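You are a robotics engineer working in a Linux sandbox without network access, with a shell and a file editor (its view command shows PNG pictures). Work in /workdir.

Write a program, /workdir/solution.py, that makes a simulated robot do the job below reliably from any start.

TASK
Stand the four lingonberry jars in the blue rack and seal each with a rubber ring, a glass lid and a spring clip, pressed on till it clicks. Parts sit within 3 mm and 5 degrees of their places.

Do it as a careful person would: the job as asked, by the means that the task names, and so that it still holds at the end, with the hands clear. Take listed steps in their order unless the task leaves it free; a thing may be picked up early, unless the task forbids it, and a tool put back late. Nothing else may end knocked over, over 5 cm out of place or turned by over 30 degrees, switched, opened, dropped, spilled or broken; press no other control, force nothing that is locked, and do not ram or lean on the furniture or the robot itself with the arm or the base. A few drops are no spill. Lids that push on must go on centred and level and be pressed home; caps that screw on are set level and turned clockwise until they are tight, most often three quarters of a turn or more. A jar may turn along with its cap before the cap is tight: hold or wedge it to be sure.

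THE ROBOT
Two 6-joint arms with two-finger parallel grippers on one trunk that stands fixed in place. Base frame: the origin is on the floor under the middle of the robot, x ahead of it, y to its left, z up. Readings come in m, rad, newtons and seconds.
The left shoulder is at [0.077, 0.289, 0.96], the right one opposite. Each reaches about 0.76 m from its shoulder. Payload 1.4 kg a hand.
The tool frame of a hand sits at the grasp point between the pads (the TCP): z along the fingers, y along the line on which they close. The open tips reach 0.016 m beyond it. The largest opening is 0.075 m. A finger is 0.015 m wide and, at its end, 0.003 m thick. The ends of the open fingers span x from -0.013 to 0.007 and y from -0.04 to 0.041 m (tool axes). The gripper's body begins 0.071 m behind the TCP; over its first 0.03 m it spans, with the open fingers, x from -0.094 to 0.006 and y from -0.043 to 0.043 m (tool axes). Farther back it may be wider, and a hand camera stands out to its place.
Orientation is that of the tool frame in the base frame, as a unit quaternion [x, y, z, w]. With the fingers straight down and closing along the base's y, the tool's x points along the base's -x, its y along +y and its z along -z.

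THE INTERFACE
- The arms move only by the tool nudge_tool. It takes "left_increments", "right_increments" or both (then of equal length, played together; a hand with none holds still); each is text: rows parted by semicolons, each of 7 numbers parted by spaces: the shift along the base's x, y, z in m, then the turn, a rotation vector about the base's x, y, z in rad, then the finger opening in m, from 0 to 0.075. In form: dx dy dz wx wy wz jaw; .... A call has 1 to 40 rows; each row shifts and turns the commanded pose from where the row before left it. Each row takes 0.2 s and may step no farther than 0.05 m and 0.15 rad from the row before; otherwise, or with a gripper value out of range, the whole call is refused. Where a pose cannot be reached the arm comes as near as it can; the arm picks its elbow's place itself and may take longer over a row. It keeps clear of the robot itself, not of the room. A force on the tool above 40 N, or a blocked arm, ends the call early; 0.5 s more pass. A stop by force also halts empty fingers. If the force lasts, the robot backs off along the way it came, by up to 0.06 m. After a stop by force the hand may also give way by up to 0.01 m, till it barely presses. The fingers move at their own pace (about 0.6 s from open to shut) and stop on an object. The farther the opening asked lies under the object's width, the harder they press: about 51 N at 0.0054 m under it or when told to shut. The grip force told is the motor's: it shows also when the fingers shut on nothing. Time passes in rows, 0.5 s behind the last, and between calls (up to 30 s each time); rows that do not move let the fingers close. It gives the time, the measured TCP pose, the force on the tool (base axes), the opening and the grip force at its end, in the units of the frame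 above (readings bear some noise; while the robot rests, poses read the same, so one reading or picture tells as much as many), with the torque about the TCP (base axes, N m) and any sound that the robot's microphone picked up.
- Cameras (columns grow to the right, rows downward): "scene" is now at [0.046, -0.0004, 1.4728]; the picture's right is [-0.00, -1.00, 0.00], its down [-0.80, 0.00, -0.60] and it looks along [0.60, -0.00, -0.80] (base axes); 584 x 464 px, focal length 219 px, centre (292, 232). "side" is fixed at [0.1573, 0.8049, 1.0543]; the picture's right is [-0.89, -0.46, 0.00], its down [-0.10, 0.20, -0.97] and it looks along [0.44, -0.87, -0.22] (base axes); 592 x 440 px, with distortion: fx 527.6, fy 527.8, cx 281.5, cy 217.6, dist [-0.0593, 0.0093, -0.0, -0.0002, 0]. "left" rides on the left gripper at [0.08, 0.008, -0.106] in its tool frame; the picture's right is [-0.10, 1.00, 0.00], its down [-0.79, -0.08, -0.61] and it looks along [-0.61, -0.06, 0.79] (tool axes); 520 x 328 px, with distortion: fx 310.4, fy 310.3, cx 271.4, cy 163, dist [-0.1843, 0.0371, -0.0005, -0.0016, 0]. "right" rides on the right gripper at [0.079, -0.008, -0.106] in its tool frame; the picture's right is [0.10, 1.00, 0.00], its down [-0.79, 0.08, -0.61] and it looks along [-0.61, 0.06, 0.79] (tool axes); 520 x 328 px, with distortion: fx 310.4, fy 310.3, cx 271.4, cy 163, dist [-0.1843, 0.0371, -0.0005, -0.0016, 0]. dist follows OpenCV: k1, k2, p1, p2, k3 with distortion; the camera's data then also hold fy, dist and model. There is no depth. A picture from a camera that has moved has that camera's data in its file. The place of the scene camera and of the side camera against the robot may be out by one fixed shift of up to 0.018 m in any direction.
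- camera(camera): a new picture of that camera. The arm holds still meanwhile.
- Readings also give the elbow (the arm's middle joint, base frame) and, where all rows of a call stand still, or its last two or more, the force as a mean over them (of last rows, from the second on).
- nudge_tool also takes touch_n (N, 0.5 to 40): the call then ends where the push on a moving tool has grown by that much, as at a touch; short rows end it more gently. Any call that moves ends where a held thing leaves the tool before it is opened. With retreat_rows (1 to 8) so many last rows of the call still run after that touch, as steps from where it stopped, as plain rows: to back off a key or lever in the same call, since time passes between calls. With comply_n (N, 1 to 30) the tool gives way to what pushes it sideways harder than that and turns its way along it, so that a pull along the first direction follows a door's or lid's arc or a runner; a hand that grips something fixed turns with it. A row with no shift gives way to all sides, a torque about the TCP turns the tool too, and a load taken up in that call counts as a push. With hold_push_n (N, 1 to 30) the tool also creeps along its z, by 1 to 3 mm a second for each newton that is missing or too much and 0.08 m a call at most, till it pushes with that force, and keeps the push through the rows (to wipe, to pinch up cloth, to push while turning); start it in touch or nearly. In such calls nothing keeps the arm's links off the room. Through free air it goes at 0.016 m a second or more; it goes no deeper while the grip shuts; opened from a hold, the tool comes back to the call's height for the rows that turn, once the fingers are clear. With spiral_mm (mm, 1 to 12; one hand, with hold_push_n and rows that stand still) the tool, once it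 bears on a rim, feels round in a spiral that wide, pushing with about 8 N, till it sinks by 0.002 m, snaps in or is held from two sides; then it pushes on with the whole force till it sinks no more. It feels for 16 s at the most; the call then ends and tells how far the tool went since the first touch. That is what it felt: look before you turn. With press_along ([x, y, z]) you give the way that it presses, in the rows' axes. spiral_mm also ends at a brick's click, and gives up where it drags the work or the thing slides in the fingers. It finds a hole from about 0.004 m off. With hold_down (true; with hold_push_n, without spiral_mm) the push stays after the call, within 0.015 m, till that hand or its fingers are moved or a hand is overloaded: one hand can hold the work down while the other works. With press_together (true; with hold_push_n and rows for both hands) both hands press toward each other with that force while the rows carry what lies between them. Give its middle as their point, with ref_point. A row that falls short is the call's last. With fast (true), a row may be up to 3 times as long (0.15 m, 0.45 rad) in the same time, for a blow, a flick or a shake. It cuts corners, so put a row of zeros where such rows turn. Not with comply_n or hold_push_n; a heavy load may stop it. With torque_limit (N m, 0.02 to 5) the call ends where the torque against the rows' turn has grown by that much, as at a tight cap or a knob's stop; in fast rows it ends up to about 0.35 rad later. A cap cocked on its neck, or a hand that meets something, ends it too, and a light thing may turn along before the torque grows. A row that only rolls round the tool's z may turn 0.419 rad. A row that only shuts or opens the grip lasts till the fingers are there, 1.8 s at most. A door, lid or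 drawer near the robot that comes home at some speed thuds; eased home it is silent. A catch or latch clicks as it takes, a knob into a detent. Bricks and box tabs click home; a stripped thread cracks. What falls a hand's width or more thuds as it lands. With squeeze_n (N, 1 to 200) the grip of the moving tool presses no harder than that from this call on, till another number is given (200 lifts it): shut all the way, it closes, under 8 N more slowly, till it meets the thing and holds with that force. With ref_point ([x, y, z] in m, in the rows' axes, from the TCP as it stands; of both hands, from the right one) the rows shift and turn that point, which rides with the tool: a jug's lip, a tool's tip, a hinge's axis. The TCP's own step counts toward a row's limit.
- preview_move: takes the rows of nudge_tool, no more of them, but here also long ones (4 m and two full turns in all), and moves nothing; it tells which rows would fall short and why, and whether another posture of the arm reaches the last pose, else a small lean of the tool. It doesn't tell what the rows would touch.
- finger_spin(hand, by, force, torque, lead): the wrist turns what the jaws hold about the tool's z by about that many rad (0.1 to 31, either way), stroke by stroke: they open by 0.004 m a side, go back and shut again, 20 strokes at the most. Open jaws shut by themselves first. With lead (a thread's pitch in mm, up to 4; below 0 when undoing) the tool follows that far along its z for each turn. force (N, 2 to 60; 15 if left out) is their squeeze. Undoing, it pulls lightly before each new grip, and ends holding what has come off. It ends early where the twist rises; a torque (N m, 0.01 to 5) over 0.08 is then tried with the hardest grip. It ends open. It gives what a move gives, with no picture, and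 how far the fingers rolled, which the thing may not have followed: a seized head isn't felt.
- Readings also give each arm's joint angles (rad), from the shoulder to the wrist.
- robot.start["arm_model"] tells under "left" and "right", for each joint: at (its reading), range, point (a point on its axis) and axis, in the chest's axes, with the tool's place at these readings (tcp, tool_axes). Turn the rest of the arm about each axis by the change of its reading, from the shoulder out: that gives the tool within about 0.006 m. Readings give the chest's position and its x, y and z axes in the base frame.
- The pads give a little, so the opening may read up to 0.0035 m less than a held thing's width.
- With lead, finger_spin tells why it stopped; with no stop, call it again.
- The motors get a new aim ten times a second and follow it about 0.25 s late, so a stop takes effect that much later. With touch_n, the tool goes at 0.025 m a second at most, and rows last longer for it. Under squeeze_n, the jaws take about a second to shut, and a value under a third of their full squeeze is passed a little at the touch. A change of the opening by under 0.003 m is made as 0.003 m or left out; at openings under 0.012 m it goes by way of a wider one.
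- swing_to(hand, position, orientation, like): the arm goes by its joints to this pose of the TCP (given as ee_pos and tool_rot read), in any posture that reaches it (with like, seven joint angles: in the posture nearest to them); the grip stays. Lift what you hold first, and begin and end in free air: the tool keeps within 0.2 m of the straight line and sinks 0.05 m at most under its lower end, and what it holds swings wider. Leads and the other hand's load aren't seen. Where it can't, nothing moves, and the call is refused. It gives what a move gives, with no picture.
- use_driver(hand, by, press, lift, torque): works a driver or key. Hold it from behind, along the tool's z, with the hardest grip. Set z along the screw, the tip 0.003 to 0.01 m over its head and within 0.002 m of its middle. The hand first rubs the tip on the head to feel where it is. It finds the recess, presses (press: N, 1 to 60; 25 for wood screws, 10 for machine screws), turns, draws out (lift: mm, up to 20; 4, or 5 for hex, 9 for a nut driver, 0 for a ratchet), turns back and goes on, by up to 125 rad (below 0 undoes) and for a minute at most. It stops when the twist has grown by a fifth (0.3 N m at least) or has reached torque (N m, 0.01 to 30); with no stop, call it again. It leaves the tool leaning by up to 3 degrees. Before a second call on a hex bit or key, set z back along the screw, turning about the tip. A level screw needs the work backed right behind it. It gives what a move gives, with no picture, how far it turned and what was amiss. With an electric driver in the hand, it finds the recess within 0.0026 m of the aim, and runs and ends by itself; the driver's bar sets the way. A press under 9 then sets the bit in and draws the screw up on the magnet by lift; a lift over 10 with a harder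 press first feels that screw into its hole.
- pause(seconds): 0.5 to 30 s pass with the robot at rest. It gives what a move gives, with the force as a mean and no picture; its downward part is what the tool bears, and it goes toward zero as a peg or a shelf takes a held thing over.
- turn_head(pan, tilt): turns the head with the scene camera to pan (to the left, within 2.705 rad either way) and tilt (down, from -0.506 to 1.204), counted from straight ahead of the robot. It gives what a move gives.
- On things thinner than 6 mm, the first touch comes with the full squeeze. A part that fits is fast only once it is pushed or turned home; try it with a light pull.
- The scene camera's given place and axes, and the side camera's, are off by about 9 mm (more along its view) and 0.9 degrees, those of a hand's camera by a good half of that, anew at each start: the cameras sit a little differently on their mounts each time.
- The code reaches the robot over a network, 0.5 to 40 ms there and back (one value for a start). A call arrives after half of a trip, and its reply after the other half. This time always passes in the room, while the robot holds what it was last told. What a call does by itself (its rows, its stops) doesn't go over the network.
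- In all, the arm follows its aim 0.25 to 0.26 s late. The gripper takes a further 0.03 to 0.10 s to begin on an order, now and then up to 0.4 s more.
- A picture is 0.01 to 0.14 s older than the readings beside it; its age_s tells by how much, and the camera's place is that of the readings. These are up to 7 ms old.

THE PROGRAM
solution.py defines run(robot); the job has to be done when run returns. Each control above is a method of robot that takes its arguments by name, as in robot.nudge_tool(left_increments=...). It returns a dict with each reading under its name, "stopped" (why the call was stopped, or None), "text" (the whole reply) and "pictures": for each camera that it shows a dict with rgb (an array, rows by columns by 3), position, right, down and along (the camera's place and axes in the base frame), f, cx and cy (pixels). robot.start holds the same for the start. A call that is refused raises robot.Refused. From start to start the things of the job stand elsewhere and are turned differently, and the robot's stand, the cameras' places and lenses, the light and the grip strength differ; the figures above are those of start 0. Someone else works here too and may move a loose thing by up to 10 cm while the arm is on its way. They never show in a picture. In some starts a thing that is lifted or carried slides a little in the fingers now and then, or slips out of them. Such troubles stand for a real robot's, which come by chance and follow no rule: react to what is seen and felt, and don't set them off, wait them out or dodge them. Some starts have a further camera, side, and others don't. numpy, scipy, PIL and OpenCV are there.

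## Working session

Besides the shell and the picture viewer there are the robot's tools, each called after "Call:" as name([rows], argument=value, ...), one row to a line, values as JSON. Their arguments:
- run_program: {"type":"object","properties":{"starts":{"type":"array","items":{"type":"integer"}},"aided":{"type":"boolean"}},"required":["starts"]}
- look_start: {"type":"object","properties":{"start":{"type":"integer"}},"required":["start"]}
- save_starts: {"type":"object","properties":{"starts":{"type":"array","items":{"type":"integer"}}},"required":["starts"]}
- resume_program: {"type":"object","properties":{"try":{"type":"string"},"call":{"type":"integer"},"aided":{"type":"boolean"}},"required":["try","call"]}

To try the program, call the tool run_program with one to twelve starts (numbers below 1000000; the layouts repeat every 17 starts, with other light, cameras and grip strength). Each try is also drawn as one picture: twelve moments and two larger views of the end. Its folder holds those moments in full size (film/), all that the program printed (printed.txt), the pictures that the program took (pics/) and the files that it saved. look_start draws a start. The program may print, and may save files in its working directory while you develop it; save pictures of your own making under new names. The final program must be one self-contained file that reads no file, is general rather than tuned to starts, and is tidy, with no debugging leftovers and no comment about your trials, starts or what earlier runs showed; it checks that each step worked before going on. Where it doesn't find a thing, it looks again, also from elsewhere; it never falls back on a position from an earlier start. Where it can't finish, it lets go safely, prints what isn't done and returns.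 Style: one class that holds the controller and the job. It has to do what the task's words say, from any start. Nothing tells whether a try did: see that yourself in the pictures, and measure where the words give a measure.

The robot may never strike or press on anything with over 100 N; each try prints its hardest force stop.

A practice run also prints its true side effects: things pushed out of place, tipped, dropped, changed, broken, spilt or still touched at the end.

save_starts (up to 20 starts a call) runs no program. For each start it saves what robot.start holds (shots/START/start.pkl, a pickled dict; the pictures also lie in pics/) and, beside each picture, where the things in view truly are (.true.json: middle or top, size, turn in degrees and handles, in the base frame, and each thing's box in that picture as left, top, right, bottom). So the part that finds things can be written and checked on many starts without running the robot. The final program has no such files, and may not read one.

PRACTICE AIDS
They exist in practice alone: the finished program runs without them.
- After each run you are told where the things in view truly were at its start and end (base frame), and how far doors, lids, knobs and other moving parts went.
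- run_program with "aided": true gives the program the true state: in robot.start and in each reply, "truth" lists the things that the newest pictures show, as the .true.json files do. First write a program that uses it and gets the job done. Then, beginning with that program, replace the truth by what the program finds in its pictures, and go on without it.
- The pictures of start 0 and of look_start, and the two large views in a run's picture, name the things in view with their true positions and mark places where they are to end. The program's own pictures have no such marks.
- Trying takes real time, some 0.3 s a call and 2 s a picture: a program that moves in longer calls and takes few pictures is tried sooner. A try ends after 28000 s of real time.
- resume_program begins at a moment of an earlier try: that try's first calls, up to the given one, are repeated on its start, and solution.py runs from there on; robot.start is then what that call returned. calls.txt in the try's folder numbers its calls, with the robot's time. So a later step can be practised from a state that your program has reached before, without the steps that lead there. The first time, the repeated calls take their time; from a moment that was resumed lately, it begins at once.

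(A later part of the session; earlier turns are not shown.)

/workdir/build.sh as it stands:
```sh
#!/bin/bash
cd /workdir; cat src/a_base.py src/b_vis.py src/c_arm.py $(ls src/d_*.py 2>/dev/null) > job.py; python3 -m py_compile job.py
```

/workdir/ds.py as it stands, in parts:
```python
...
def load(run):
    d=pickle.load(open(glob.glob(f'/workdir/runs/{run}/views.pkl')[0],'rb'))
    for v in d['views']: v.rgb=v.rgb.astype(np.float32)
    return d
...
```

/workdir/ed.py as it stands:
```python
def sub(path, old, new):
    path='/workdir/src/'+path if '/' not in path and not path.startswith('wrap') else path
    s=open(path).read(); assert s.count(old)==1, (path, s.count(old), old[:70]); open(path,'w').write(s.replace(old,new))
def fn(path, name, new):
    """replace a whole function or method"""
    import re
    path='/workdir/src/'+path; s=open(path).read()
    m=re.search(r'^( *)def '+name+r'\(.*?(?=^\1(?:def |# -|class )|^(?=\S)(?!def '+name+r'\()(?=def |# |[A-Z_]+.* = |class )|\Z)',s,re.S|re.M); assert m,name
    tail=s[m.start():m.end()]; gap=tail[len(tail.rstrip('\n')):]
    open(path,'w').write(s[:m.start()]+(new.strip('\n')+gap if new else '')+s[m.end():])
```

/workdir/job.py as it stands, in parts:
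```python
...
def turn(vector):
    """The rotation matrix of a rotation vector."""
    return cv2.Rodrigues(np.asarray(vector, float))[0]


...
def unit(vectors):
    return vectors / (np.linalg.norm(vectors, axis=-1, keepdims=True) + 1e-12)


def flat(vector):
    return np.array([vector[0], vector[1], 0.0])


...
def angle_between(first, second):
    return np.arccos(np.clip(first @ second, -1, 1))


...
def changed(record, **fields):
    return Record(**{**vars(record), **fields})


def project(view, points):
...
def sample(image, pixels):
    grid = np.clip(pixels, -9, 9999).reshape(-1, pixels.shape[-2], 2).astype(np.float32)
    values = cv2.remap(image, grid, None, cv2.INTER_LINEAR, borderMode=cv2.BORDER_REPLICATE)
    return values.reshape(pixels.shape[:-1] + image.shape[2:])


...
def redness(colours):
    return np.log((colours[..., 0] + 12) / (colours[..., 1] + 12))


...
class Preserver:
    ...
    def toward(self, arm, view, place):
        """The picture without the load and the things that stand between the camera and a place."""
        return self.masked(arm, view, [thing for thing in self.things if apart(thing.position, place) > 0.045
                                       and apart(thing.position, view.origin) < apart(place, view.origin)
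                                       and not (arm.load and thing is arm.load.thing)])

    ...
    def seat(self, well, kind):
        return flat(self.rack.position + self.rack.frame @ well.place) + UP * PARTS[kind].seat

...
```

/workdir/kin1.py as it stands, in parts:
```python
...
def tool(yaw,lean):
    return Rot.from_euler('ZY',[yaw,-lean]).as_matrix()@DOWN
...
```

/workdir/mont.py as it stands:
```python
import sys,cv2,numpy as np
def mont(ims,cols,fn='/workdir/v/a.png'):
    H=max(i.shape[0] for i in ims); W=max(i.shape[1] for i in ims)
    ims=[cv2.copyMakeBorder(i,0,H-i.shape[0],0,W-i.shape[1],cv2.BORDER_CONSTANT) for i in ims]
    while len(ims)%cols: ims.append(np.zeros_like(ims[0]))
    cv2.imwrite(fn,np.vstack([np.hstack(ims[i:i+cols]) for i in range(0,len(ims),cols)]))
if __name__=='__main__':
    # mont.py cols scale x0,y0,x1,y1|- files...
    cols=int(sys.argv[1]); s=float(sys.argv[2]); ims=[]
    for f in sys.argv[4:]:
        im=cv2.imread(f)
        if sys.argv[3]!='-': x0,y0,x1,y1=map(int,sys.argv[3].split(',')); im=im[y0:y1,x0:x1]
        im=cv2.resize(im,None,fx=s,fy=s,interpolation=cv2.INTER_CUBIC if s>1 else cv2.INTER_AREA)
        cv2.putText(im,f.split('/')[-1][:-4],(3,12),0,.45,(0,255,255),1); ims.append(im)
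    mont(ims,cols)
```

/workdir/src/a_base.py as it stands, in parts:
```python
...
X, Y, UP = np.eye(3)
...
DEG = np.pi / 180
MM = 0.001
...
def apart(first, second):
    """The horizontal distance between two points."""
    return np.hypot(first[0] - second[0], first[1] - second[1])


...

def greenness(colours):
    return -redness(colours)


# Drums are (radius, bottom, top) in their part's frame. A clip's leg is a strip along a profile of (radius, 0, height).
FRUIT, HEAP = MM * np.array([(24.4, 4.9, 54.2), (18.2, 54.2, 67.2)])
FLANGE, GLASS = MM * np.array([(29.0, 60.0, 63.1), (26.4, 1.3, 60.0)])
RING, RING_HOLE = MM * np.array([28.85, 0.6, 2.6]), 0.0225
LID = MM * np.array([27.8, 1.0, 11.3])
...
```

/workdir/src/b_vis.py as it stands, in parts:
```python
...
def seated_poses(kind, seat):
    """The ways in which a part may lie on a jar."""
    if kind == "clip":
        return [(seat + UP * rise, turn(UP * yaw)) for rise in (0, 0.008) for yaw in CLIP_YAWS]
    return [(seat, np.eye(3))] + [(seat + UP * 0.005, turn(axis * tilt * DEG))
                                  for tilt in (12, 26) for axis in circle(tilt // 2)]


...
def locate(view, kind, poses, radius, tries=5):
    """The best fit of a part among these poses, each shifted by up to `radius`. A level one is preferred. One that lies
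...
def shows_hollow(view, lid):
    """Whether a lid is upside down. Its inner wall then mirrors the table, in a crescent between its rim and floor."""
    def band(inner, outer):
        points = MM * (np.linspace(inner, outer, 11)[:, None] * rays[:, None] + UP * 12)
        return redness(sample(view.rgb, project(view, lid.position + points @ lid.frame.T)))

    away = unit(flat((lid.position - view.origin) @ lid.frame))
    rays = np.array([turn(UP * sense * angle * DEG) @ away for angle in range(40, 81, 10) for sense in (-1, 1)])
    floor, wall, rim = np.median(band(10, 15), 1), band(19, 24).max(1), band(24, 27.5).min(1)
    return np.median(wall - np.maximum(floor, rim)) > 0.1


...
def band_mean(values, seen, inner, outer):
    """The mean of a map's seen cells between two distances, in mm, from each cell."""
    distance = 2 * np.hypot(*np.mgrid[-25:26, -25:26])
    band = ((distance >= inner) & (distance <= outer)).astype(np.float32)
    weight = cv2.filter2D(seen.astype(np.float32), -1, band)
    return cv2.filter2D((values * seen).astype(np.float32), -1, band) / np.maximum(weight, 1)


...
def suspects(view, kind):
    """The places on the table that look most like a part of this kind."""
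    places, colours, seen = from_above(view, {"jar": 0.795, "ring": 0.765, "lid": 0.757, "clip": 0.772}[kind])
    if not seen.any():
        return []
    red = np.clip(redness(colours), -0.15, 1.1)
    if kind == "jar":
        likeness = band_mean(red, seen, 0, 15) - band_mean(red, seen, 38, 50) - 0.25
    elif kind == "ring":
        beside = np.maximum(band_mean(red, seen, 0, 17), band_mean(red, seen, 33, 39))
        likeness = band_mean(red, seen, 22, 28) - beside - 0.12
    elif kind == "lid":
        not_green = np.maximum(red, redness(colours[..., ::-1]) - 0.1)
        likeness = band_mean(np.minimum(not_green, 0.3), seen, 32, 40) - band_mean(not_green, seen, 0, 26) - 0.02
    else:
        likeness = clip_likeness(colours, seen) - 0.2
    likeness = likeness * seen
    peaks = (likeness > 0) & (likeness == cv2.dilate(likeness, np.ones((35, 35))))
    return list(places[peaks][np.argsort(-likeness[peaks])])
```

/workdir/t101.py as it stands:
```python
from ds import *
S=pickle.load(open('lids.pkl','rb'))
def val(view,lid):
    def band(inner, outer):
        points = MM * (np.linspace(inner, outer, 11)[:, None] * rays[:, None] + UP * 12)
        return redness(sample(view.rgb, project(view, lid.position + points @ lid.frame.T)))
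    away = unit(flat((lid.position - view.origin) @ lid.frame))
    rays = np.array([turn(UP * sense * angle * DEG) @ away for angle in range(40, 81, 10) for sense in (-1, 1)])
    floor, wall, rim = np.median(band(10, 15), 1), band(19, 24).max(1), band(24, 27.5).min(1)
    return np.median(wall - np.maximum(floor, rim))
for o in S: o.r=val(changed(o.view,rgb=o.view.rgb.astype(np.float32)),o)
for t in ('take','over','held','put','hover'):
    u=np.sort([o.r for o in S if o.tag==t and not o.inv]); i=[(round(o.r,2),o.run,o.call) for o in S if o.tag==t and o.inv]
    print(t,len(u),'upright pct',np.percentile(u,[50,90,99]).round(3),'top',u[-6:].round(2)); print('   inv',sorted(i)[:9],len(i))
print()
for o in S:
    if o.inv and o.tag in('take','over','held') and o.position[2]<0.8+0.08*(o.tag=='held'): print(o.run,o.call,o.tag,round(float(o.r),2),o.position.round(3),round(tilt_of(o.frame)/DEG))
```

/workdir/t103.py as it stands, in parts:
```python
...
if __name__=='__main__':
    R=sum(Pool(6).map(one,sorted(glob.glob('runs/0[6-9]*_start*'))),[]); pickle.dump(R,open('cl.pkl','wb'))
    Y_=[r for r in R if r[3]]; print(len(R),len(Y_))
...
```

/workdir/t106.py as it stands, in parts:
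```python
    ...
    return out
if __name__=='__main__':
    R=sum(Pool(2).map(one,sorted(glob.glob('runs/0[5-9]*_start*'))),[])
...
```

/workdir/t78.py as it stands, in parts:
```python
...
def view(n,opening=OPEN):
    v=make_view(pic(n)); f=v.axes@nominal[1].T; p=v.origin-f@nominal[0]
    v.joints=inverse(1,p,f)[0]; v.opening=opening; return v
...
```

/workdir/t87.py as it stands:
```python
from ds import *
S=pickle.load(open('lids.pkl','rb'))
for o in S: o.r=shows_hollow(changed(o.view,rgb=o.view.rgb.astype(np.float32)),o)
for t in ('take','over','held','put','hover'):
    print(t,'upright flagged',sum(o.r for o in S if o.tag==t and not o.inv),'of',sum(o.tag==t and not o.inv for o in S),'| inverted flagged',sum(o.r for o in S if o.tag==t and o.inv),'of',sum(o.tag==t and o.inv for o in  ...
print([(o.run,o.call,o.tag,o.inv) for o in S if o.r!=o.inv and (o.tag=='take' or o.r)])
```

```bash
cd /workdir; cut -c1-160 runs/098_start4111/out.txt | grep -v " again\| in err\| jar (\| press" | head -130
```

```text
[817 1271s] === step 16 lid known 1 plan 0.7s left [0.5   0.083 0.751] tilt 0.3 cost 1.9 lean 15 yaw -86 side 0
[823 1284s]  seen [0.4833 0.0474 0.738 ] tilt 8.9 score 0.73 ([0.475, 0.051, 0.753], 165)
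[827 1289s]  seen [0.4822 0.0515 0.748 ] tilt 14.7 score 0.80 ([0.475, 0.051, 0.753], 165)
[831 1298s]  seen [0.4845 0.0442 0.7499] tilt 17.4 score 0.83 ([0.475, 0.051, 0.753], 165)
[841 1313s]  load (6.4 0.6 20.4) d (-0.8 0.6 1.8) pitch 17.0 roll -3.2 score 0.83/0.53 w 0.0554
[841 1313s]  free place (np.float64(0.0), array([ 0.3724, -0.3965,  0.75  ]), np.float64(-0.29951643447340903)) 8 0.0s
[854 1340s]   ! left ['left hand out of reach, approached as far as the arm can: row 4 (row 4: joint 4 at its end (1 is at the should']
[866 1365s]  SET DOWN lid [ 0.373 -0.396  0.75 ] tilt 0.3 lean 10 calls 10
[866 1365s] === step 17 lid known 1 plan 0.4s right [ 0.373 -0.396  0.75 ] tilt 0.3 cost 0.0 lean 10 yaw -17 side 0
[870 1370s]  seen [ 0.3692 -0.3966  0.7494] tilt 0.2 score 0.94 ([0.367, -0.394, 0.756], 0)
[877 1383s]  load (2.3 -0.3 19.7) d (-1.0 -0.3 3.2) pitch 9.1 roll 1.6 score 0.77/0.41 w 0.0554
[881 1389s]  load (2.8 0.3 18.7) d (0.5 0.6 -1.1) pitch 8.6 roll 0.5 score 0.80/0.69 w 0.0554
[887 1400s]  load (3.6 0.4 20.7) d (0.8 0.1 2.0) pitch 10.2 roll -0.4 score 0.80/0.26 w 0.0550
[891 1413s]  lower True load off seat (1.2 0.5 0.9)
[897 1420s]  EXAMINE lid seated tilt 0.0 0.83 (-0.0 -4.2 4.5) truth (0.821, 0, '(1.0 1.0)')
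[897 1420s] === step 18 lid known 0 plan 0.2s None
[901 1423s]  survey {'jar': 4, 'ring': 4, 'lid': 3, 'clip': 4}
[905 1429s]  survey {'jar': 4, 'ring': 4, 'lid': 4, 'clip': 4}
[905 1429s] === step 19 lid known 1 plan 0.5s left [0.525 0.154 0.741] tilt 3.7 cost 2.1 lean 30 yaw -17 side 0
[911 1443s]  seen [0.5243 0.1455 0.7498] tilt 0.0 score 0.78 ([0.517, 0.146, 0.756], 180)
[920 1456s]  load (6.5 0.2 19.3) d (0.6 0.2 1.3) pitch 31.4 roll 1.0 score 0.69/0.42 w 0.0554
[924 1462s]  load (6.5 0.2 19.3) d (-0.2 -0.1 0.3) pitch 30.2 roll 0.2 score 0.57/0.53 w 0.0554
[928 1467s]  load (5.8 -0.3 20.6) d (-0.7 -0.4 1.3) pitch 31.0 roll 0.5 score 0.59/0.50 w 0.0554
[932 1476s]  lower False load off seat (6.7 -1.4 6.2)
[935 1480s]  load (3.7 -1.6 23.0) d (-2.2 -1.4 2.5) pitch 30.6 roll 1.3 score 0.55/0.44 w 0.0554
[939 1489s]  lower True load off seat (4.2 -3.1 4.7)
[945 1496s]  EXAMINE lid seated tilt 0.0 0.87 (2.7 -3.5 6.2) truth (0.827, 180, '(2.0 -1.0)')
[945 1496s] === step 20 clip known 4 plan 1.3s left [0.474 0.247 0.748] tilt 2.0 cost 1.4 lean 30 yaw -7 side 0
[949 1503s]  seen [0.4742 0.2438 0.7492] tilt 0.3 score 0.73 ([0.472, 0.236, 0.772], 0)
[959 1518s]  load (21.5 0.1 45.3) d (-0.4 0.1 1.9) pitch 31.2 roll -0.3 score 0.71/0.64 w 0.0144
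[963 1523s]  load (21.5 0.1 45.3) d (-0.2 -0.5 -0.1) pitch 30.5 roll 0.6 score 0.63/0.59 w 0.0144
[967 1529s]  load (21.5 0.1 45.3) d (-0.5 -0.5 0.4) pitch 30.4 roll 0.4 score 0.63/0.58 w 0.0144
[971 1539s]  lower False load off seat (10.6 -7.2 15.2)
[974 1542s]  load (32.1 0.0 43.1) d (10.6 -0.1 -2.2) pitch 41.2 roll 0.5 score 0.40/0.12 w 0.0144
[977 1550s]  lower True load off seat (3.8 -2.5 -0.6)
[983 1567s]   ! left ['stopped in row 11 (left hand): the arm was blocked; the commanded pose is now the measured one']
[989 1575s]  load (30.3 -0.4 39.6) d (-1.8 -0.4 -3.5) pitch 52.5 roll 0.7 score 0.46/0.28 w 0.0144
[989 1575s]  jar None
[992 1583s]  lower True load off seat (3.1 -2.8 0.1)
[998 1600s]   ! left ['stopped in row 10 (left hand): the arm was blocked; the commanded pose is now the measured one']
[1003 1605s]  load (31.4 -0.1 37.0) d (1.2 0.3 -2.5) pitch 53.7 roll 0.1 score 0.53/0.44 w 0.0144
[1003 1605s]  jar None
[1007 1615s]  lower True load off seat (0.1 1.3 0.6)
[1013 1632s]   ! left ['stopped in row 11 (left hand): the arm was blocked; the commanded pose is now the measured one']
[1018 1637s]  load (31.4 -0.1 37.0) d (-0.2 0.1 -0.3) pitch 52.8 roll 0.0 score 0.53/0.52 w 0.0144
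[1018 1637s]  jar None
[1022 1647s]  lower True load off seat (5.1 0.7 2.3)
[1028 1665s]   ! left ['stopped in row 11 (left hand): the arm was blocked; the commanded pose is now the measured one']
[1034 1672s]  load (31.4 0.1 35.7) d (0.0 0.1 -1.3) pitch 53.6 roll 0.0 score 0.59/0.43 w 0.0144
[1034 1672s]  jar None
[1037 1680s]  lower True load off seat (-0.4 -4.5 1.9)
[1043 1697s]   ! left ['stopped in row 11 (left hand): the arm was blocked; the commanded pose is now the measured one']
[1046 1699s] TROUBLE the clip doesn't go down onto its seat
[1056 1716s]  SET DOWN clip [0.48  0.241 0.745] tilt 1.0 lean 54 calls 10
[1056 1716s] === step 21 clip known 4 plan 1.4s left [0.362 0.264 0.744] tilt 10.1 cost 0.1 lean 15 yaw -7 side 0
[1060 1723s]  seen [0.366  0.2627 0.7444] tilt 11.4 score 0.69 ([0.36, 0.255, 0.77], 12)
[1070 1738s]  load (11.7 -0.7 47.3) d (-0.2 -0.7 1.0) pitch 14.7 roll 0.9 score 0.69/0.66 w 0.0144
[1074 1744s]  load (11.7 -0.7 47.3) d (-0.1 0.2 0.7) pitch 15.6 roll 0.1 score 0.68/0.65 w 0.0144
[1078 1749s]  load (11.7 -0.7 47.3) d (1.7 0.8 -1.9) pitch 16.0 roll 0.5 score 0.66/0.62 w 0.0144
[1081 1757s]  lower True load off seat (-0.2 -0.2 -1.3)
[1083 1762s]   ! left ['heard: snap']
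[1090 1769s]  EXAMINE clip seated tilt 0.5 0.60 (-0.3 0.9 0.0) truth (0.826, 0, '(0.6 -0.7)')
[1090 1769s] === step 22 clip known 3 plan 0.9s left [0.48  0.241 0.745] tilt 1.0 cost 1.7 lean 30 yaw -53 side 0
[1094 1776s]  seen [0.4756 0.2475 0.7491] tilt 0.1 score 0.66 ([0.467, 0.236, 0.772], 0)
[1098 1783s]  seen [0.4763 0.24   0.7494] tilt 0.1 score 0.71 ([0.467, 0.236, 0.772], 0)
[1102 1790s]  seen [0.4751 0.2466 0.7492] tilt 0.1 score 0.68 ([0.467, 0.236, 0.772], 0)
[1113 1809s]  load (24.0 0.2 44.2) d (2.1 0.2 -0.3) pitch 30.9 roll -0.3 score 0.70/0.34 w 0.0144
[1117 1816s]  load (24.0 0.2 44.2) d (-1.0 -0.3 0.9) pitch 29.7 roll -0.1 score 0.65/0.62 w 0.0144
[1121 1821s]  load (24.0 0.2 44.2) d (-1.0 -0.1 0.9) pitch 29.7 roll -0.4 score 0.64/0.61 w 0.0144
[1125 1832s]  lower False load off seat (9.9 -5.4 15.0)
[1130 1840s]  load (25.9 -0.2 42.4) d (1.9 -0.4 -1.8) pitch 34.6 roll 0.9 score 0.64/0.36 w 0.0144
[1130 1840s]  jar None
[1130 1840s] TROUBLE the lid has come off its jar
[1140 1858s]  SET DOWN clip [0.481 0.241 0.749] tilt 0.6 lean 35 calls 10
[1148 1868s]  EXAMINE lid missing tilt 0.0 0.87 (-0.0 0.4 0.0) truth (0.766, 127, '(47.0 9.0)')
[1152 1872s]  survey {'jar': 4, 'ring': 4, 'lid': 3, 'clip': 4}
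[1158 1883s]  survey {'jar': 4, 'ring': 4, 'lid': 3, 'clip': 4}
[1164 1894s]  survey {'jar': 4, 'ring': 4, 'lid': 3, 'clip': 4}
[1164 1894s] === step 23 clip known 3 plan 0.7s right [ 0.594 -0.495  0.741] tilt 11.5 cost 2.0 lean 35 yaw -20 side 0
[1170 1907s]  seen [ 0.5954 -0.4973  0.7445] tilt 10.0 score 0.78 ([0.489, -0.264, 0.772], 0)
[1178 1920s]  load (26.4 -0.4 42.2) d (0.3 -0.4 -0.2) pitch 36.5 roll 0.6 score 0.65/0.60 w 0.0144
[1182 1927s]  load (26.4 -0.4 42.2) d (0.0 0.1 -0.7) pitch 35.8 roll 0.6 score 0.69/0.67 w 0.0144
[1187 1934s]  load (26.4 -0.4 42.2) d (-0.1 0.1 -0.5) pitch 35.7 roll 0.5 score 0.66/0.63 w 0.0144
[1191 1944s]  lower True load off seat (1.4 1.1 -0.4)
[1195 1955s]   ! right ['heard: snap']
[1202 1962s]  EXAMINE clip seated tilt 1.5 0.63 (1.8 -5.5 -1.2) truth (0.826, 0, '(-98.4 102.3)')
[1202 1962s] === step 24 clip known 2 plan 0.3s right [ 0.489 -0.269  0.748] tilt 1.2 cost 0.0 lean 10 yaw 4 side 0
[1206 1968s]  seen [ 0.4878 -0.2698  0.7499] tilt 0.1 score 0.76 ([0.489, -0.264, 0.772], 0)
[1214 1981s]  load (9.6 -0.3 48.6) d (-0.0 -0.3 0.5) pitch 10.4 roll 0.3 score 0.76/0.71 w 0.0144
[1218 1986s]  load (9.6 -0.3 48.6) d (-0.3 0.2 -0.1) pitch 9.7 roll 0.1 score 0.63/0.63 w 0.0144
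[1223 1993s]  load (9.6 -0.3 48.6) d (-0.2 0.5 0.0) pitch 10.1 roll -0.6 score 0.68/0.68 w 0.0144
[1225 1999s]  lower True load off seat (-0.4 -0.1 0.3)
[1228 2006s]   ! right ['heard: snap']
[1235 2013s]  EXAMINE clip seated tilt 0.3 0.64 (0.6 -2.6 -1.5) truth (0.826, 0, '(-0.1 0.2)')
[1235 2013s] === step 25 lid known 0 plan 0.3s None
[1239 2017s]  survey {'jar': 4, 'ring': 4, 'lid': 3, 'clip': 4}
[1243 2022s]  survey {'jar': 4, 'ring': 4, 'lid': 3, 'clip': 4}
[1249 2033s]  survey {'jar': 4, 'ring': 4, 'lid': 3, 'clip': 4}
[1253 2038s]  survey {'jar': 4, 'ring': 4, 'lid': 3, 'clip': 4}
[1259 2050s]  survey {'jar': 4, 'ring': 4, 'lid': 3, 'clip': 4}
[1263 2056s]  survey {'jar': 4, 'ring': 4, 'lid': 3, 'clip': 4}
[1269 2065s]  survey {'jar': 4, 'ring': 4, 'lid': 3, 'clip': 4}
[1275 2075s]  survey {'jar': 4, 'ring': 4, 'lid': 3, 'clip': 4}
[1281 2084s]  survey {'jar': 4, 'ring': 4, 'lid': 3, 'clip': 4}
[1285 2091s]  survey {'jar': 4, 'ring': 4, 'lid': 3, 'clip': 4}
[1291 2101s]  survey {'jar': 4, 'ring': 4, 'lid': 3, 'clip': 4}
[1295 2107s]  survey {'jar': 4, 'ring': 4, 'lid': 3, 'clip': 4}
[1301 2118s]  survey {'jar': 4, 'ring': 4, 'lid': 3, 'clip': 4}
[1307 2129s]  survey {'jar': 4, 'ring': 4, 'lid': 3, 'clip': 4}
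[1313 2139s]  survey {'jar': 4, 'ring': 4, 'lid': 3, 'clip': 4}
[1319 2149s]  survey {'jar': 4, 'ring': 4, 'lid': 3, 'clip': 4}
[1319 2149s] === step 26 lid known 0 plan 0.2s None
[1325 2160s]  survey {'jar': 4, 'ring': 4, 'lid': 3, 'clip': 4}
[1331 2170s]  survey {'jar': 4, 'ring': 4, 'lid': 3, 'clip': 4}
[1335 2176s]  survey {'jar': 4, 'ring': 4, 'lid': 3, 'clip': 4}
[1339 2181s]  survey {'jar': 4, 'ring': 4, 'lid': 3, 'clip': 4}
[1343 2187s]  survey {'jar': 4, 'ring': 4, 'lid': 3, 'clip': 4}
[1349 2197s]  survey {'jar': 4, 'ring': 4, 'lid': 3, 'clip': 4}
[1353 2204s]  survey {'jar': 4, 'ring': 4, 'lid': 3, 'clip': 4}
[1359 2213s]  survey {'jar': 4, 'ring': 4, 'lid': 3, 'clip': 4}
[1363 2221s]  survey {'jar': 4, 'ring': 4, 'lid': 3, 'clip': 4}
[1367 2227s]  survey {'jar': 4, 'ring': 4, 'lid': 3, 'clip': 4}
[1371 2233s]  survey {'jar': 4, 'ring': 4, 'lid': 3, 'clip': 4}
[1375 2240s]  survey {'jar': 4, 'ring': 4, 'lid': 3, 'clip': 4}
[1381 2250s]  survey {'jar': 4, 'ring': 4, 'lid': 3, 'clip': 4}
[1387 2260s]  survey {'jar': 4, 'ring': 4, 'lid': 3, 'clip': 4}
[1391 2267s]  survey {'jar': 4, 'ring': 4, 'lid': 3, 'clip': 4}
[1397 2278s]  survey {'jar': 4, 'ring': 4, 'lid': 3, 'clip': 4}
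[1397 2278s] === step 27 lid known 0 plan 0.2s None
[1397 2278s] LIMIT
```

```bash
cd /workdir && python3 t100.py && cat > t108.py <<'E'
from ds import *
exec(open('t101.py').read().split("for t in ('take'")[0].split('\n',1)[1])
import random; random.seed(1)
def patch(o,s=2.2):
    v=changed(o.view,rgb=o.view.rgb.astype(np.float32)); away=unit(flat((o.position-v.origin)@o.frame)); ex=np.cross(away,UP)
    a=np.arange(-36*s,36*s)/s/1000; P=o.position+(UP*.013+a[None,:,None]*ex-a[:,None,None]*away)@o.frame.T
    im=cv2.remap(v.rgb,project(v,P).astype(np.float32),None,cv2.INTER_CUBIC); im=np.clip(im,0,255)[...,::-1].astype(np.uint8).copy()
    ang=angle_between(unit(v.origin-o.position),o.frame[:,2])/DEG
    cv2.putText(im,f'{o.tag[0]} {o.r:.2f} {ang:.0f}',(2,11),0,.4,(0,0,0),1); return im
I=[o for o in S if o.inv and o.tag in('take','over') and o.r<.16 and o.position[2]<.8]
U=random.sample([o for o in S if not o.inv and o.tag in('take','over')],27)
print(len(I),[(o.run[-4:],o.call) for o in I])
mont([patch(o) for o in I[-36:]]+[patch(o) for o in U],9)
E
python3 t108.py
```

```text
1874 194
46 [('rt23', 544), ('rt23', 547), ('rt23', 616), ('rt23', 619), ('1013', 662), ('1013', 699), ('1013', 703), ('1013', 790), ('1013', 792), ('1012', 816), ('1014', 621), ('1014', 712), ('3009', 665), ('3009', 667), ('3009', 703), ('3009', 705), ('3009', 742), ('3009', 754), ('3012', 536), ('3012', 642), ('3014', 600), ('3014', 603), ('3015', 590), ('3015', 592), ('3015', 710), ('3015', 712), ('3015', 806), ('3015', 810), ('3015', 812), ('3015', 827), ('3015', 829), ('3015', 840), ('3015', 844), ('3015', 846), ('3015', 918), ('3015', 920), ('3017', 673), ('3017', 675), ('4111', 635), ('4111', 636), ('4111', 699), ('4111', 702), ('4111', 823), ('4111', 827), ('4111', 911), ('4111', 915)]
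```

View /workdir/v/a.png

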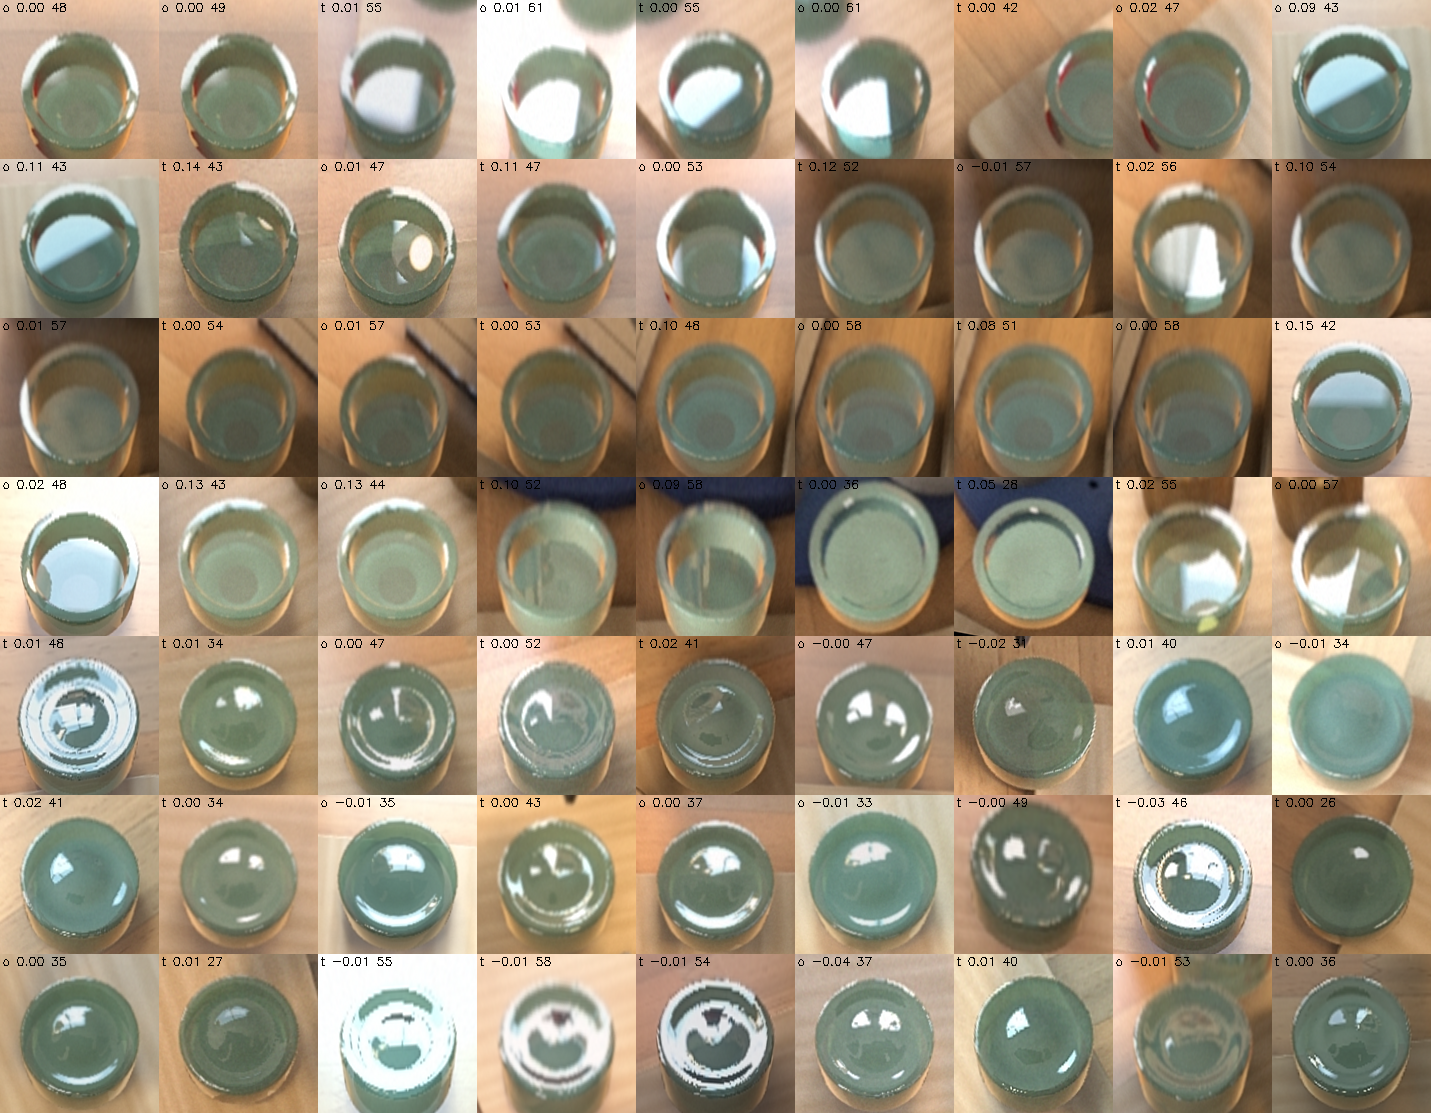

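```bash
cd /workdir && cat > t109.py <<'E'
from ds import *
S=[o for o in pickle.load(open('lids.pkl','rb')) if o.tag in('take','over','held') and o.position[2]<.8+.06*(o.tag=='held')]
A=np.arange(0,131,5); RR=np.arange(8,29.1,.5)
for o in S:
    v=changed(o.view,rgb=o.view.rgb.astype(np.float32)); away=unit(flat((o.position-v.origin)@o.frame))
    rays=np.array([[turn(UP*s*a*DEG)@away for a in A] for s in(-1,1)])
    o.c=sample(v.rgb,project(v,o.position+MM*(RR[:,None]*rays[:,:,None]+UP*12)@o.frame.T)); o.ang=angle_between(unit(v.origin-o.position),o.frame[:,2])/DEG; o.view=None
pickle.dump(S,open('lp.pkl','wb'))
E
python3 t109.py; cat > t110.py <<'E'
from ds import *
S=[o for o in pickle.load(open('lp.pkl','rb')) if o.tag!='held']
A=np.arange(0,131,5); RR=np.arange(8,29.1,.5); C=np.array([o.c for o in S]); inv=np.array([o.inv for o in S]); ang=np.array([o.ang for o in S])
red=redness(C); blue=redness(C[...,::-1]); ng=np.maximum(red,blue-.1); warm=np.log((C[...,0]+12)/(C[...,2]+12))
def b(M,a,c): return M[...,(RR>=a)&(RR<=c)]
def rep(n,x):
    u=np.sort(x[~inv]); print(f'{n:44s} up top',u[[-20,-5,-2,-1]].round(3),'inv>max %.2f  inv>1.3*top2 %.2f'%((x[inv]>u[-1]).mean(),(x[inv]>1.3*u[-2]).mean()),np.percentile(x[inv],[2,10,25]).round(2)); return x
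print(inv.sum(),(~inv).sum())
for nm,M in(('red',red),('ng',ng),('warm',warm)):
  for w in((19,24),(18,23.5),(20,25)):
    c=b(M,*w).max(-1)-np.maximum(np.median(b(M,10,15),-1),b(M,w[1],27.5).min(-1))
    if w==(19,24): rep(nm+' old',np.median(c[:,:,(A>=40)&(A<=80)].reshape(len(S),-1),1))
    for lo,hi,p in((30,110,75),(30,110,85),(20,120,85)):
        rep(f'{nm} {w} {lo}-{hi} p{p}',np.percentile(c[:,:,(A>=lo)&(A<=hi)].reshape(len(S),-1),p,axis=1))
    rep(f'{nm} {w} sides min p85',np.percentile(c[:,:,(A>=30)&(A<=115)],85,axis=2).min(1))
    rep(f'{nm} {w} sides mean p85',np.percentile(c[:,:,(A>=30)&(A<=115)],85,axis=2).mean(1))
E
python3 t110.py
```

```text
103 866
red old                                      up top [0.033 0.047 0.062 0.076] inv>max 0.71  inv>1.3*top2 0.70 [0.   0.   0.02]
red (19, 24) 30-110 p75                      up top [0.064 0.091 0.098 0.11 ] inv>max 0.94  inv>1.3*top2 0.92 [0.02 0.15 0.23]
red (19, 24) 30-110 p85                      up top [0.101 0.121 0.139 0.142] inv>max 0.93  inv>1.3*top2 0.92 [0.04 0.2  0.25]
red (19, 24) 20-120 p85                      up top [0.112 0.143 0.173 0.21 ] inv>max 0.85  inv>1.3*top2 0.83 [0.04 0.2  0.24]
red (19, 24) sides min p85                   up top [0.077 0.11  0.126 0.127] inv>max 0.92  inv>1.3*top2 0.88 [0.01 0.15 0.23]
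red (19, 24) sides mean p85                  up top [0.099 0.137 0.15  0.151] inv>max 0.94  inv>1.3*top2 0.89 [0.04 0.19 0.25]
red (18, 23.5) 30-110 p75                    up top [0.069 0.097 0.104 0.122] inv>max 0.93  inv>1.3*top2 0.91 [0.03 0.17 0.23]
red (18, 23.5) 30-110 p85                    up top [0.103 0.124 0.139 0.142] inv>max 0.93  inv>1.3*top2 0.92 [0.04 0.2  0.25]
red (18, 23.5) 20-120 p85                    up top [0.115 0.145 0.173 0.21 ] inv>max 0.87  inv>1.3*top2 0.83 [0.04 0.2  0.24]
red (18, 23.5) sides min p85                 up top [0.08  0.113 0.126 0.127] inv>max 0.92  inv>1.3*top2 0.90 [0.04 0.17 0.24]
red (18, 23.5) sides mean p85                up top [0.102 0.14  0.15  0.151] inv>max 0.94  inv>1.3*top2 0.91 [0.04 0.2  0.25]
red (20, 25) 30-110 p75                      up top [0.061 0.086 0.092 0.1  ] inv>max 0.92  inv>1.3*top2 0.90 [0.02 0.13 0.22]
red (20, 25) 30-110 p85                      up top [0.1   0.12  0.138 0.138] inv>max 0.93  inv>1.3*top2 0.90 [0.04 0.18 0.24]
red (20, 25) 20-120 p85                      up top [0.109 0.138 0.167 0.21 ] inv>max 0.83  inv>1.3*top2 0.83 [0.03 0.18 0.24]
red (20, 25) sides min p85                   up top [0.072 0.11  0.126 0.126] inv>max 0.90  inv>1.3*top2 0.85 [0.01 0.14 0.23]
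red (20, 25) sides mean p85                  up top [0.097 0.126 0.15  0.151] inv>max 0.93  inv>1.3*top2 0.87 [0.03 0.17 0.25]
ng old                                       up top [0.028 0.036 0.047 0.076] inv>max 0.69  inv>1.3*top2 0.70 [0.   0.   0.03]
ng (19, 24) 30-110 p75                       up top [0.059 0.076 0.089 0.092] inv>max 0.97  inv>1.3*top2 0.93 [0.09 0.15 0.21]
ng (19, 24) 30-110 p85                       up top [0.091 0.116 0.137 0.142] inv>max 0.94  inv>1.3*top2 0.92 [0.13 0.2  0.24]
ng (19, 24) 20-120 p85                       up top [0.104 0.141 0.167 0.21 ] inv>max 0.83  inv>1.3*top2 0.82 [0.12 0.19 0.23]
ng (19, 24) sides min p85                    up top [0.071 0.095 0.126 0.127] inv>max 0.94  inv>1.3*top2 0.88 [0.07 0.15 0.21]
ng (19, 24) sides mean p85                   up top [0.084 0.114 0.147 0.15 ] inv>max 0.94  inv>1.3*top2 0.89 [0.13 0.19 0.23]
ng (18, 23.5) 30-110 p75                     up top [0.059 0.079 0.089 0.092] inv>max 0.97  inv>1.3*top2 0.93 [0.09 0.16 0.22]
ng (18, 23.5) 30-110 p85                     up top [0.094 0.116 0.137 0.142] inv>max 0.94  inv>1.3*top2 0.93 [0.13 0.2  0.24]
ng (18, 23.5) 20-120 p85                     up top [0.108 0.142 0.167 0.21 ] inv>max 0.84  inv>1.3*top2 0.83 [0.12 0.2  0.23]
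ng (18, 23.5) sides min p85                  up top [0.075 0.095 0.126 0.127] inv>max 0.94  inv>1.3*top2 0.90 [0.07 0.17 0.22]
ng (18, 23.5) sides mean p85                 up top [0.086 0.116 0.147 0.15 ] inv>max 0.94  inv>1.3*top2 0.91 [0.14 0.2  0.23]
ng (20, 25) 30-110 p75                       up top [0.056 0.075 0.089 0.092] inv>max 0.95  inv>1.3*top2 0.90 [0.03 0.13 0.21]
ng (20, 25) 30-110 p85                       up top [0.09  0.116 0.125 0.138] inv>max 0.95  inv>1.3*top2 0.90 [0.13 0.18 0.24]
ng (20, 25) 20-120 p85                       up top [0.101 0.13  0.167 0.21 ] inv>max 0.81  inv>1.3*top2 0.81 [0.12 0.18 0.23]
ng (20, 25) sides min p85                    up top [0.067 0.097 0.126 0.126] inv>max 0.91  inv>1.3*top2 0.85 [0.04 0.13 0.21]
ng (20, 25) sides mean p85                   up top [0.084 0.107 0.147 0.15 ] inv>max 0.93  inv>1.3*top2 0.87 [0.11 0.17 0.23]
warm old                                     up top [0.086 0.129 0.177 0.18 ] inv>max 0.70  inv>1.3*top2 0.65 [-0.06  0.    0.07]
warm (19, 24) 30-110 p75                     up top [0.14  0.204 0.236 0.243] inv>max 0.89  inv>1.3*top2 0.85 [0.04 0.23 0.36]
warm (19, 24) 30-110 p85                     up top [0.174 0.256 0.274 0.313] inv>max 0.88  inv>1.3*top2 0.83 [0.05 0.31 0.39]
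warm (19, 24) 20-120 p85                     up top [0.194 0.284 0.355 0.452] inv>max 0.48  inv>1.3*top2 0.46 [0.05 0.31 0.38]
warm (19, 24) sides min p85                  up top [0.135 0.216 0.271 0.283] inv>max 0.87  inv>1.3*top2 0.71 [0.02 0.26 0.34]
warm (19, 24) sides mean p85                 up top [0.166 0.242 0.324 0.35 ] inv>max 0.85  inv>1.3*top2 0.63 [0.04 0.3  0.38]
warm (18, 23.5) 30-110 p75                   up top [0.148 0.206 0.243 0.25 ] inv>max 0.89  inv>1.3*top2 0.85 [0.04 0.24 0.36]
warm (18, 23.5) 30-110 p85                   up top [0.18  0.256 0.283 0.313] inv>max 0.88  inv>1.3*top2 0.82 [0.04 0.31 0.39]
warm (18, 23.5) 20-120 p85                   up top [0.2   0.284 0.355 0.452] inv>max 0.48  inv>1.3*top2 0.46 [0.05 0.31 0.38]
warm (18, 23.5) sides min p85                up top [0.141 0.229 0.271 0.283] inv>max 0.89  inv>1.3*top2 0.71 [0.03 0.28 0.34]
warm (18, 23.5) sides mean p85               up top [0.167 0.271 0.324 0.35 ] inv>max 0.86  inv>1.3*top2 0.63 [0.04 0.31 0.38]
warm (20, 25) 30-110 p75                     up top [0.132 0.178 0.225 0.243] inv>max 0.87  inv>1.3*top2 0.85 [0.02 0.17 0.35]
warm (20, 25) 30-110 p85                     up top [0.162 0.248 0.265 0.313] inv>max 0.86  inv>1.3*top2 0.83 [0.05 0.29 0.38]
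warm (20, 25) 20-120 p85                     up top [0.179 0.275 0.355 0.452] inv>max 0.45  inv>1.3*top2 0.43 [0.05 0.28 0.36]
warm (20, 25) sides min p85                  up top [0.125 0.211 0.271 0.283] inv>max 0.85  inv>1.3*top2 0.67 [0.02 0.17 0.33]
warm (20, 25) sides mean p85                 up top [0.158 0.226 0.324 0.35 ] inv>max 0.83  inv>1.3*top2 0.60 [0.05 0.28 0.37]
```

```bash
cd /workdir && python3 - <<'E'
from ed import *
sub('a_base.py','''def greenness(colours):
    return -redness(colours)
''','''def greenness(colours):
    return -redness(colours)


def not_green(colours):
    """How much redder or bluer than a lid a colour is."""
    return np.maximum(redness(colours), redness(colours[..., ::-1]) - 0.1)
''')
sub('b_vis.py','''        not_green = np.maximum(red, redness(colours[..., ::-1]) - 0.1)
        likeness = band_mean(np.minimum(not_green, 0.3), seen, 32, 40) - band_mean(not_green, seen, 0, 26) - 0.02
''','''        tones = np.clip(not_green(colours), -0.15, 1.1)
        likeness = band_mean(np.minimum(tones, 0.3), seen, 32, 40) - band_mean(tones, seen, 0, 26) - 0.02
''')
sub('b_vis.py','return redness(sample(view.rgb, project(view, lid.position + points @ lid.frame.T)))','return not_green(sample(view.rgb, project(view, lid.position + points @ lid.frame.T)))')
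sub('b_vis.py','for angle in range(40, 81, 10) for sense','for angle in range(30, 111, 5) for sense')
sub('b_vis.py','return np.median(wall - np.maximum(floor, rim)) > 0.1','return np.percentile(wall - np.maximum(floor, rim), 75) > 0.11')
sub('b_vis.py',"in a crescent between its rim and floor","in crescents between its rim and floor")
E
./build.sh; python3 t87.py | cut -c1-900; cat > t111.py <<'E'
from ds import *
from multiprocessing import Pool
def val(view,lid):
    def band(inner, outer):
        points = MM * (np.linspace(inner, outer, 11)[:, None] * rays[:, None] + UP * 12)
        return not_green(sample(view.rgb, project(view, lid.position + points @ lid.frame.T)))
    away = unit(flat((lid.position - view.origin) @ lid.frame))
    rays = np.array([turn(UP * sense * angle * DEG) @ away for angle in range(30, 111, 5) for sense in (-1, 1)])
    floor, wall, rim = np.median(band(10, 15), 1), band(19, 24).max(1), band(24, 27.5).min(1)
    return round(float(np.percentile(wall - np.maximum(floor, rim),75)),2)
def one(d):
    out=[]
    try: D=pickle.load(open(d+'/views.pkl','rb'))
    except Exception: return out
    for v in D['views']:
        if v.tag!='inspect' or not hasattr(v,'snap'): continue
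        s=pickle.loads(v.snap); well=s.get('well')
        if not well or len(well.stack)!=2 or s['load']: continue
        p=Preserver.__new__(Preserver); p.things=s['things']; p.rack=s['rack']; p.wells=s['wells']
        arm=changed([a for a in s['arms'] if a.name==v.arm][0],load=None)
        v=changed(v,rgb=v.rgb.astype(np.float32)); seat=p.seat(well,'lid')
        T=[t for t in v.truth if 'lid' in t['name'] and apart(t['centre'],seat)<.03 and t['centre'][2]>.8]
        if apart(seat,v.tool[0])>.16 or not T: continue
        v=p.toward(arm,v,seat); f=locate(v,'lid',seated_poses('lid',seat),0.02)
        if f.score>.55: out.append((d[5:],v.call,T[0]['tilt'],val(v,f),round((f.position[2]-seat[2])*1e3,1),round(angle_between(unit(v.origin-f.position),UP)/DEG)))
    return out
if __name__=='__main__':
    R=sum(Pool(2).map(one,sorted(glob.glob('runs/0[6-9]*_start*'))),[])
    U=[r for r in R if r[2]<90]; print(len(U),np.percentile([r[3] for r in U],[50,90,99]),sorted(U,key=lambda r:-r[3])[:6]); print([r for r in R if r[2]>90])
E
time python3 t111.py
```

```text
take upright flagged 0 of 468 | inverted flagged 55 of 58
over upright flagged 0 of 398 | inverted flagged 43 of 45
held upright flagged 8 of 384 | inverted flagged 17 of 18
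put upright flagged 1 of 398 | inverted flagged 59 of 60
hover upright flagged 0 of 32 | inverted flagged 13 of 13
[('044_start3', 734, 'put', False), ('048_start22', 547, 'held', False), ('048_start26', 469, 'held', False), ('063_start23', 616, 'take', True), ('067_start104', 475, 'held', False), ('068_start104', 466, 'held', False), ('069_start107', 620, 'held', False), ('074_start311', 620, 'held', False), ('074_start315', 543, 'held', False), ('089_start3009', 742, 'take', True), ('096_start4106', 508, 'held', False), ('098_start4111', 823, 'take', True)]
329 [0.06  0.092 0.14 ] [('089_start3017', 665, 0, 0.16, np.float64(4.7), 27), ('096_start4105', 536, 0, 0.16, np.float64(-1.2), 23), ('096_start4109', 643, 0, 0.16, np.float64(2.7), 23), ('069_start107', 667, 0, 0.14, np.float64(2.3), 26), ('074_start311', 697, 0, 0.14, np.float64(0.7), 19), ('069_start111', 494, 0, 0.13, np.float64(1.7), 26)]
[('063_start23', 665, 180, 0.55, np.float64(8.5), 41), ('096_start4111', 691, 180, 0.48, np.float64(8.6), 44), ('098_start4111', 945, 180, 0.63, np.float64(6.2), 51)]
real	0m23.388s
user	0m35.888s
sys	0m4.431s
```

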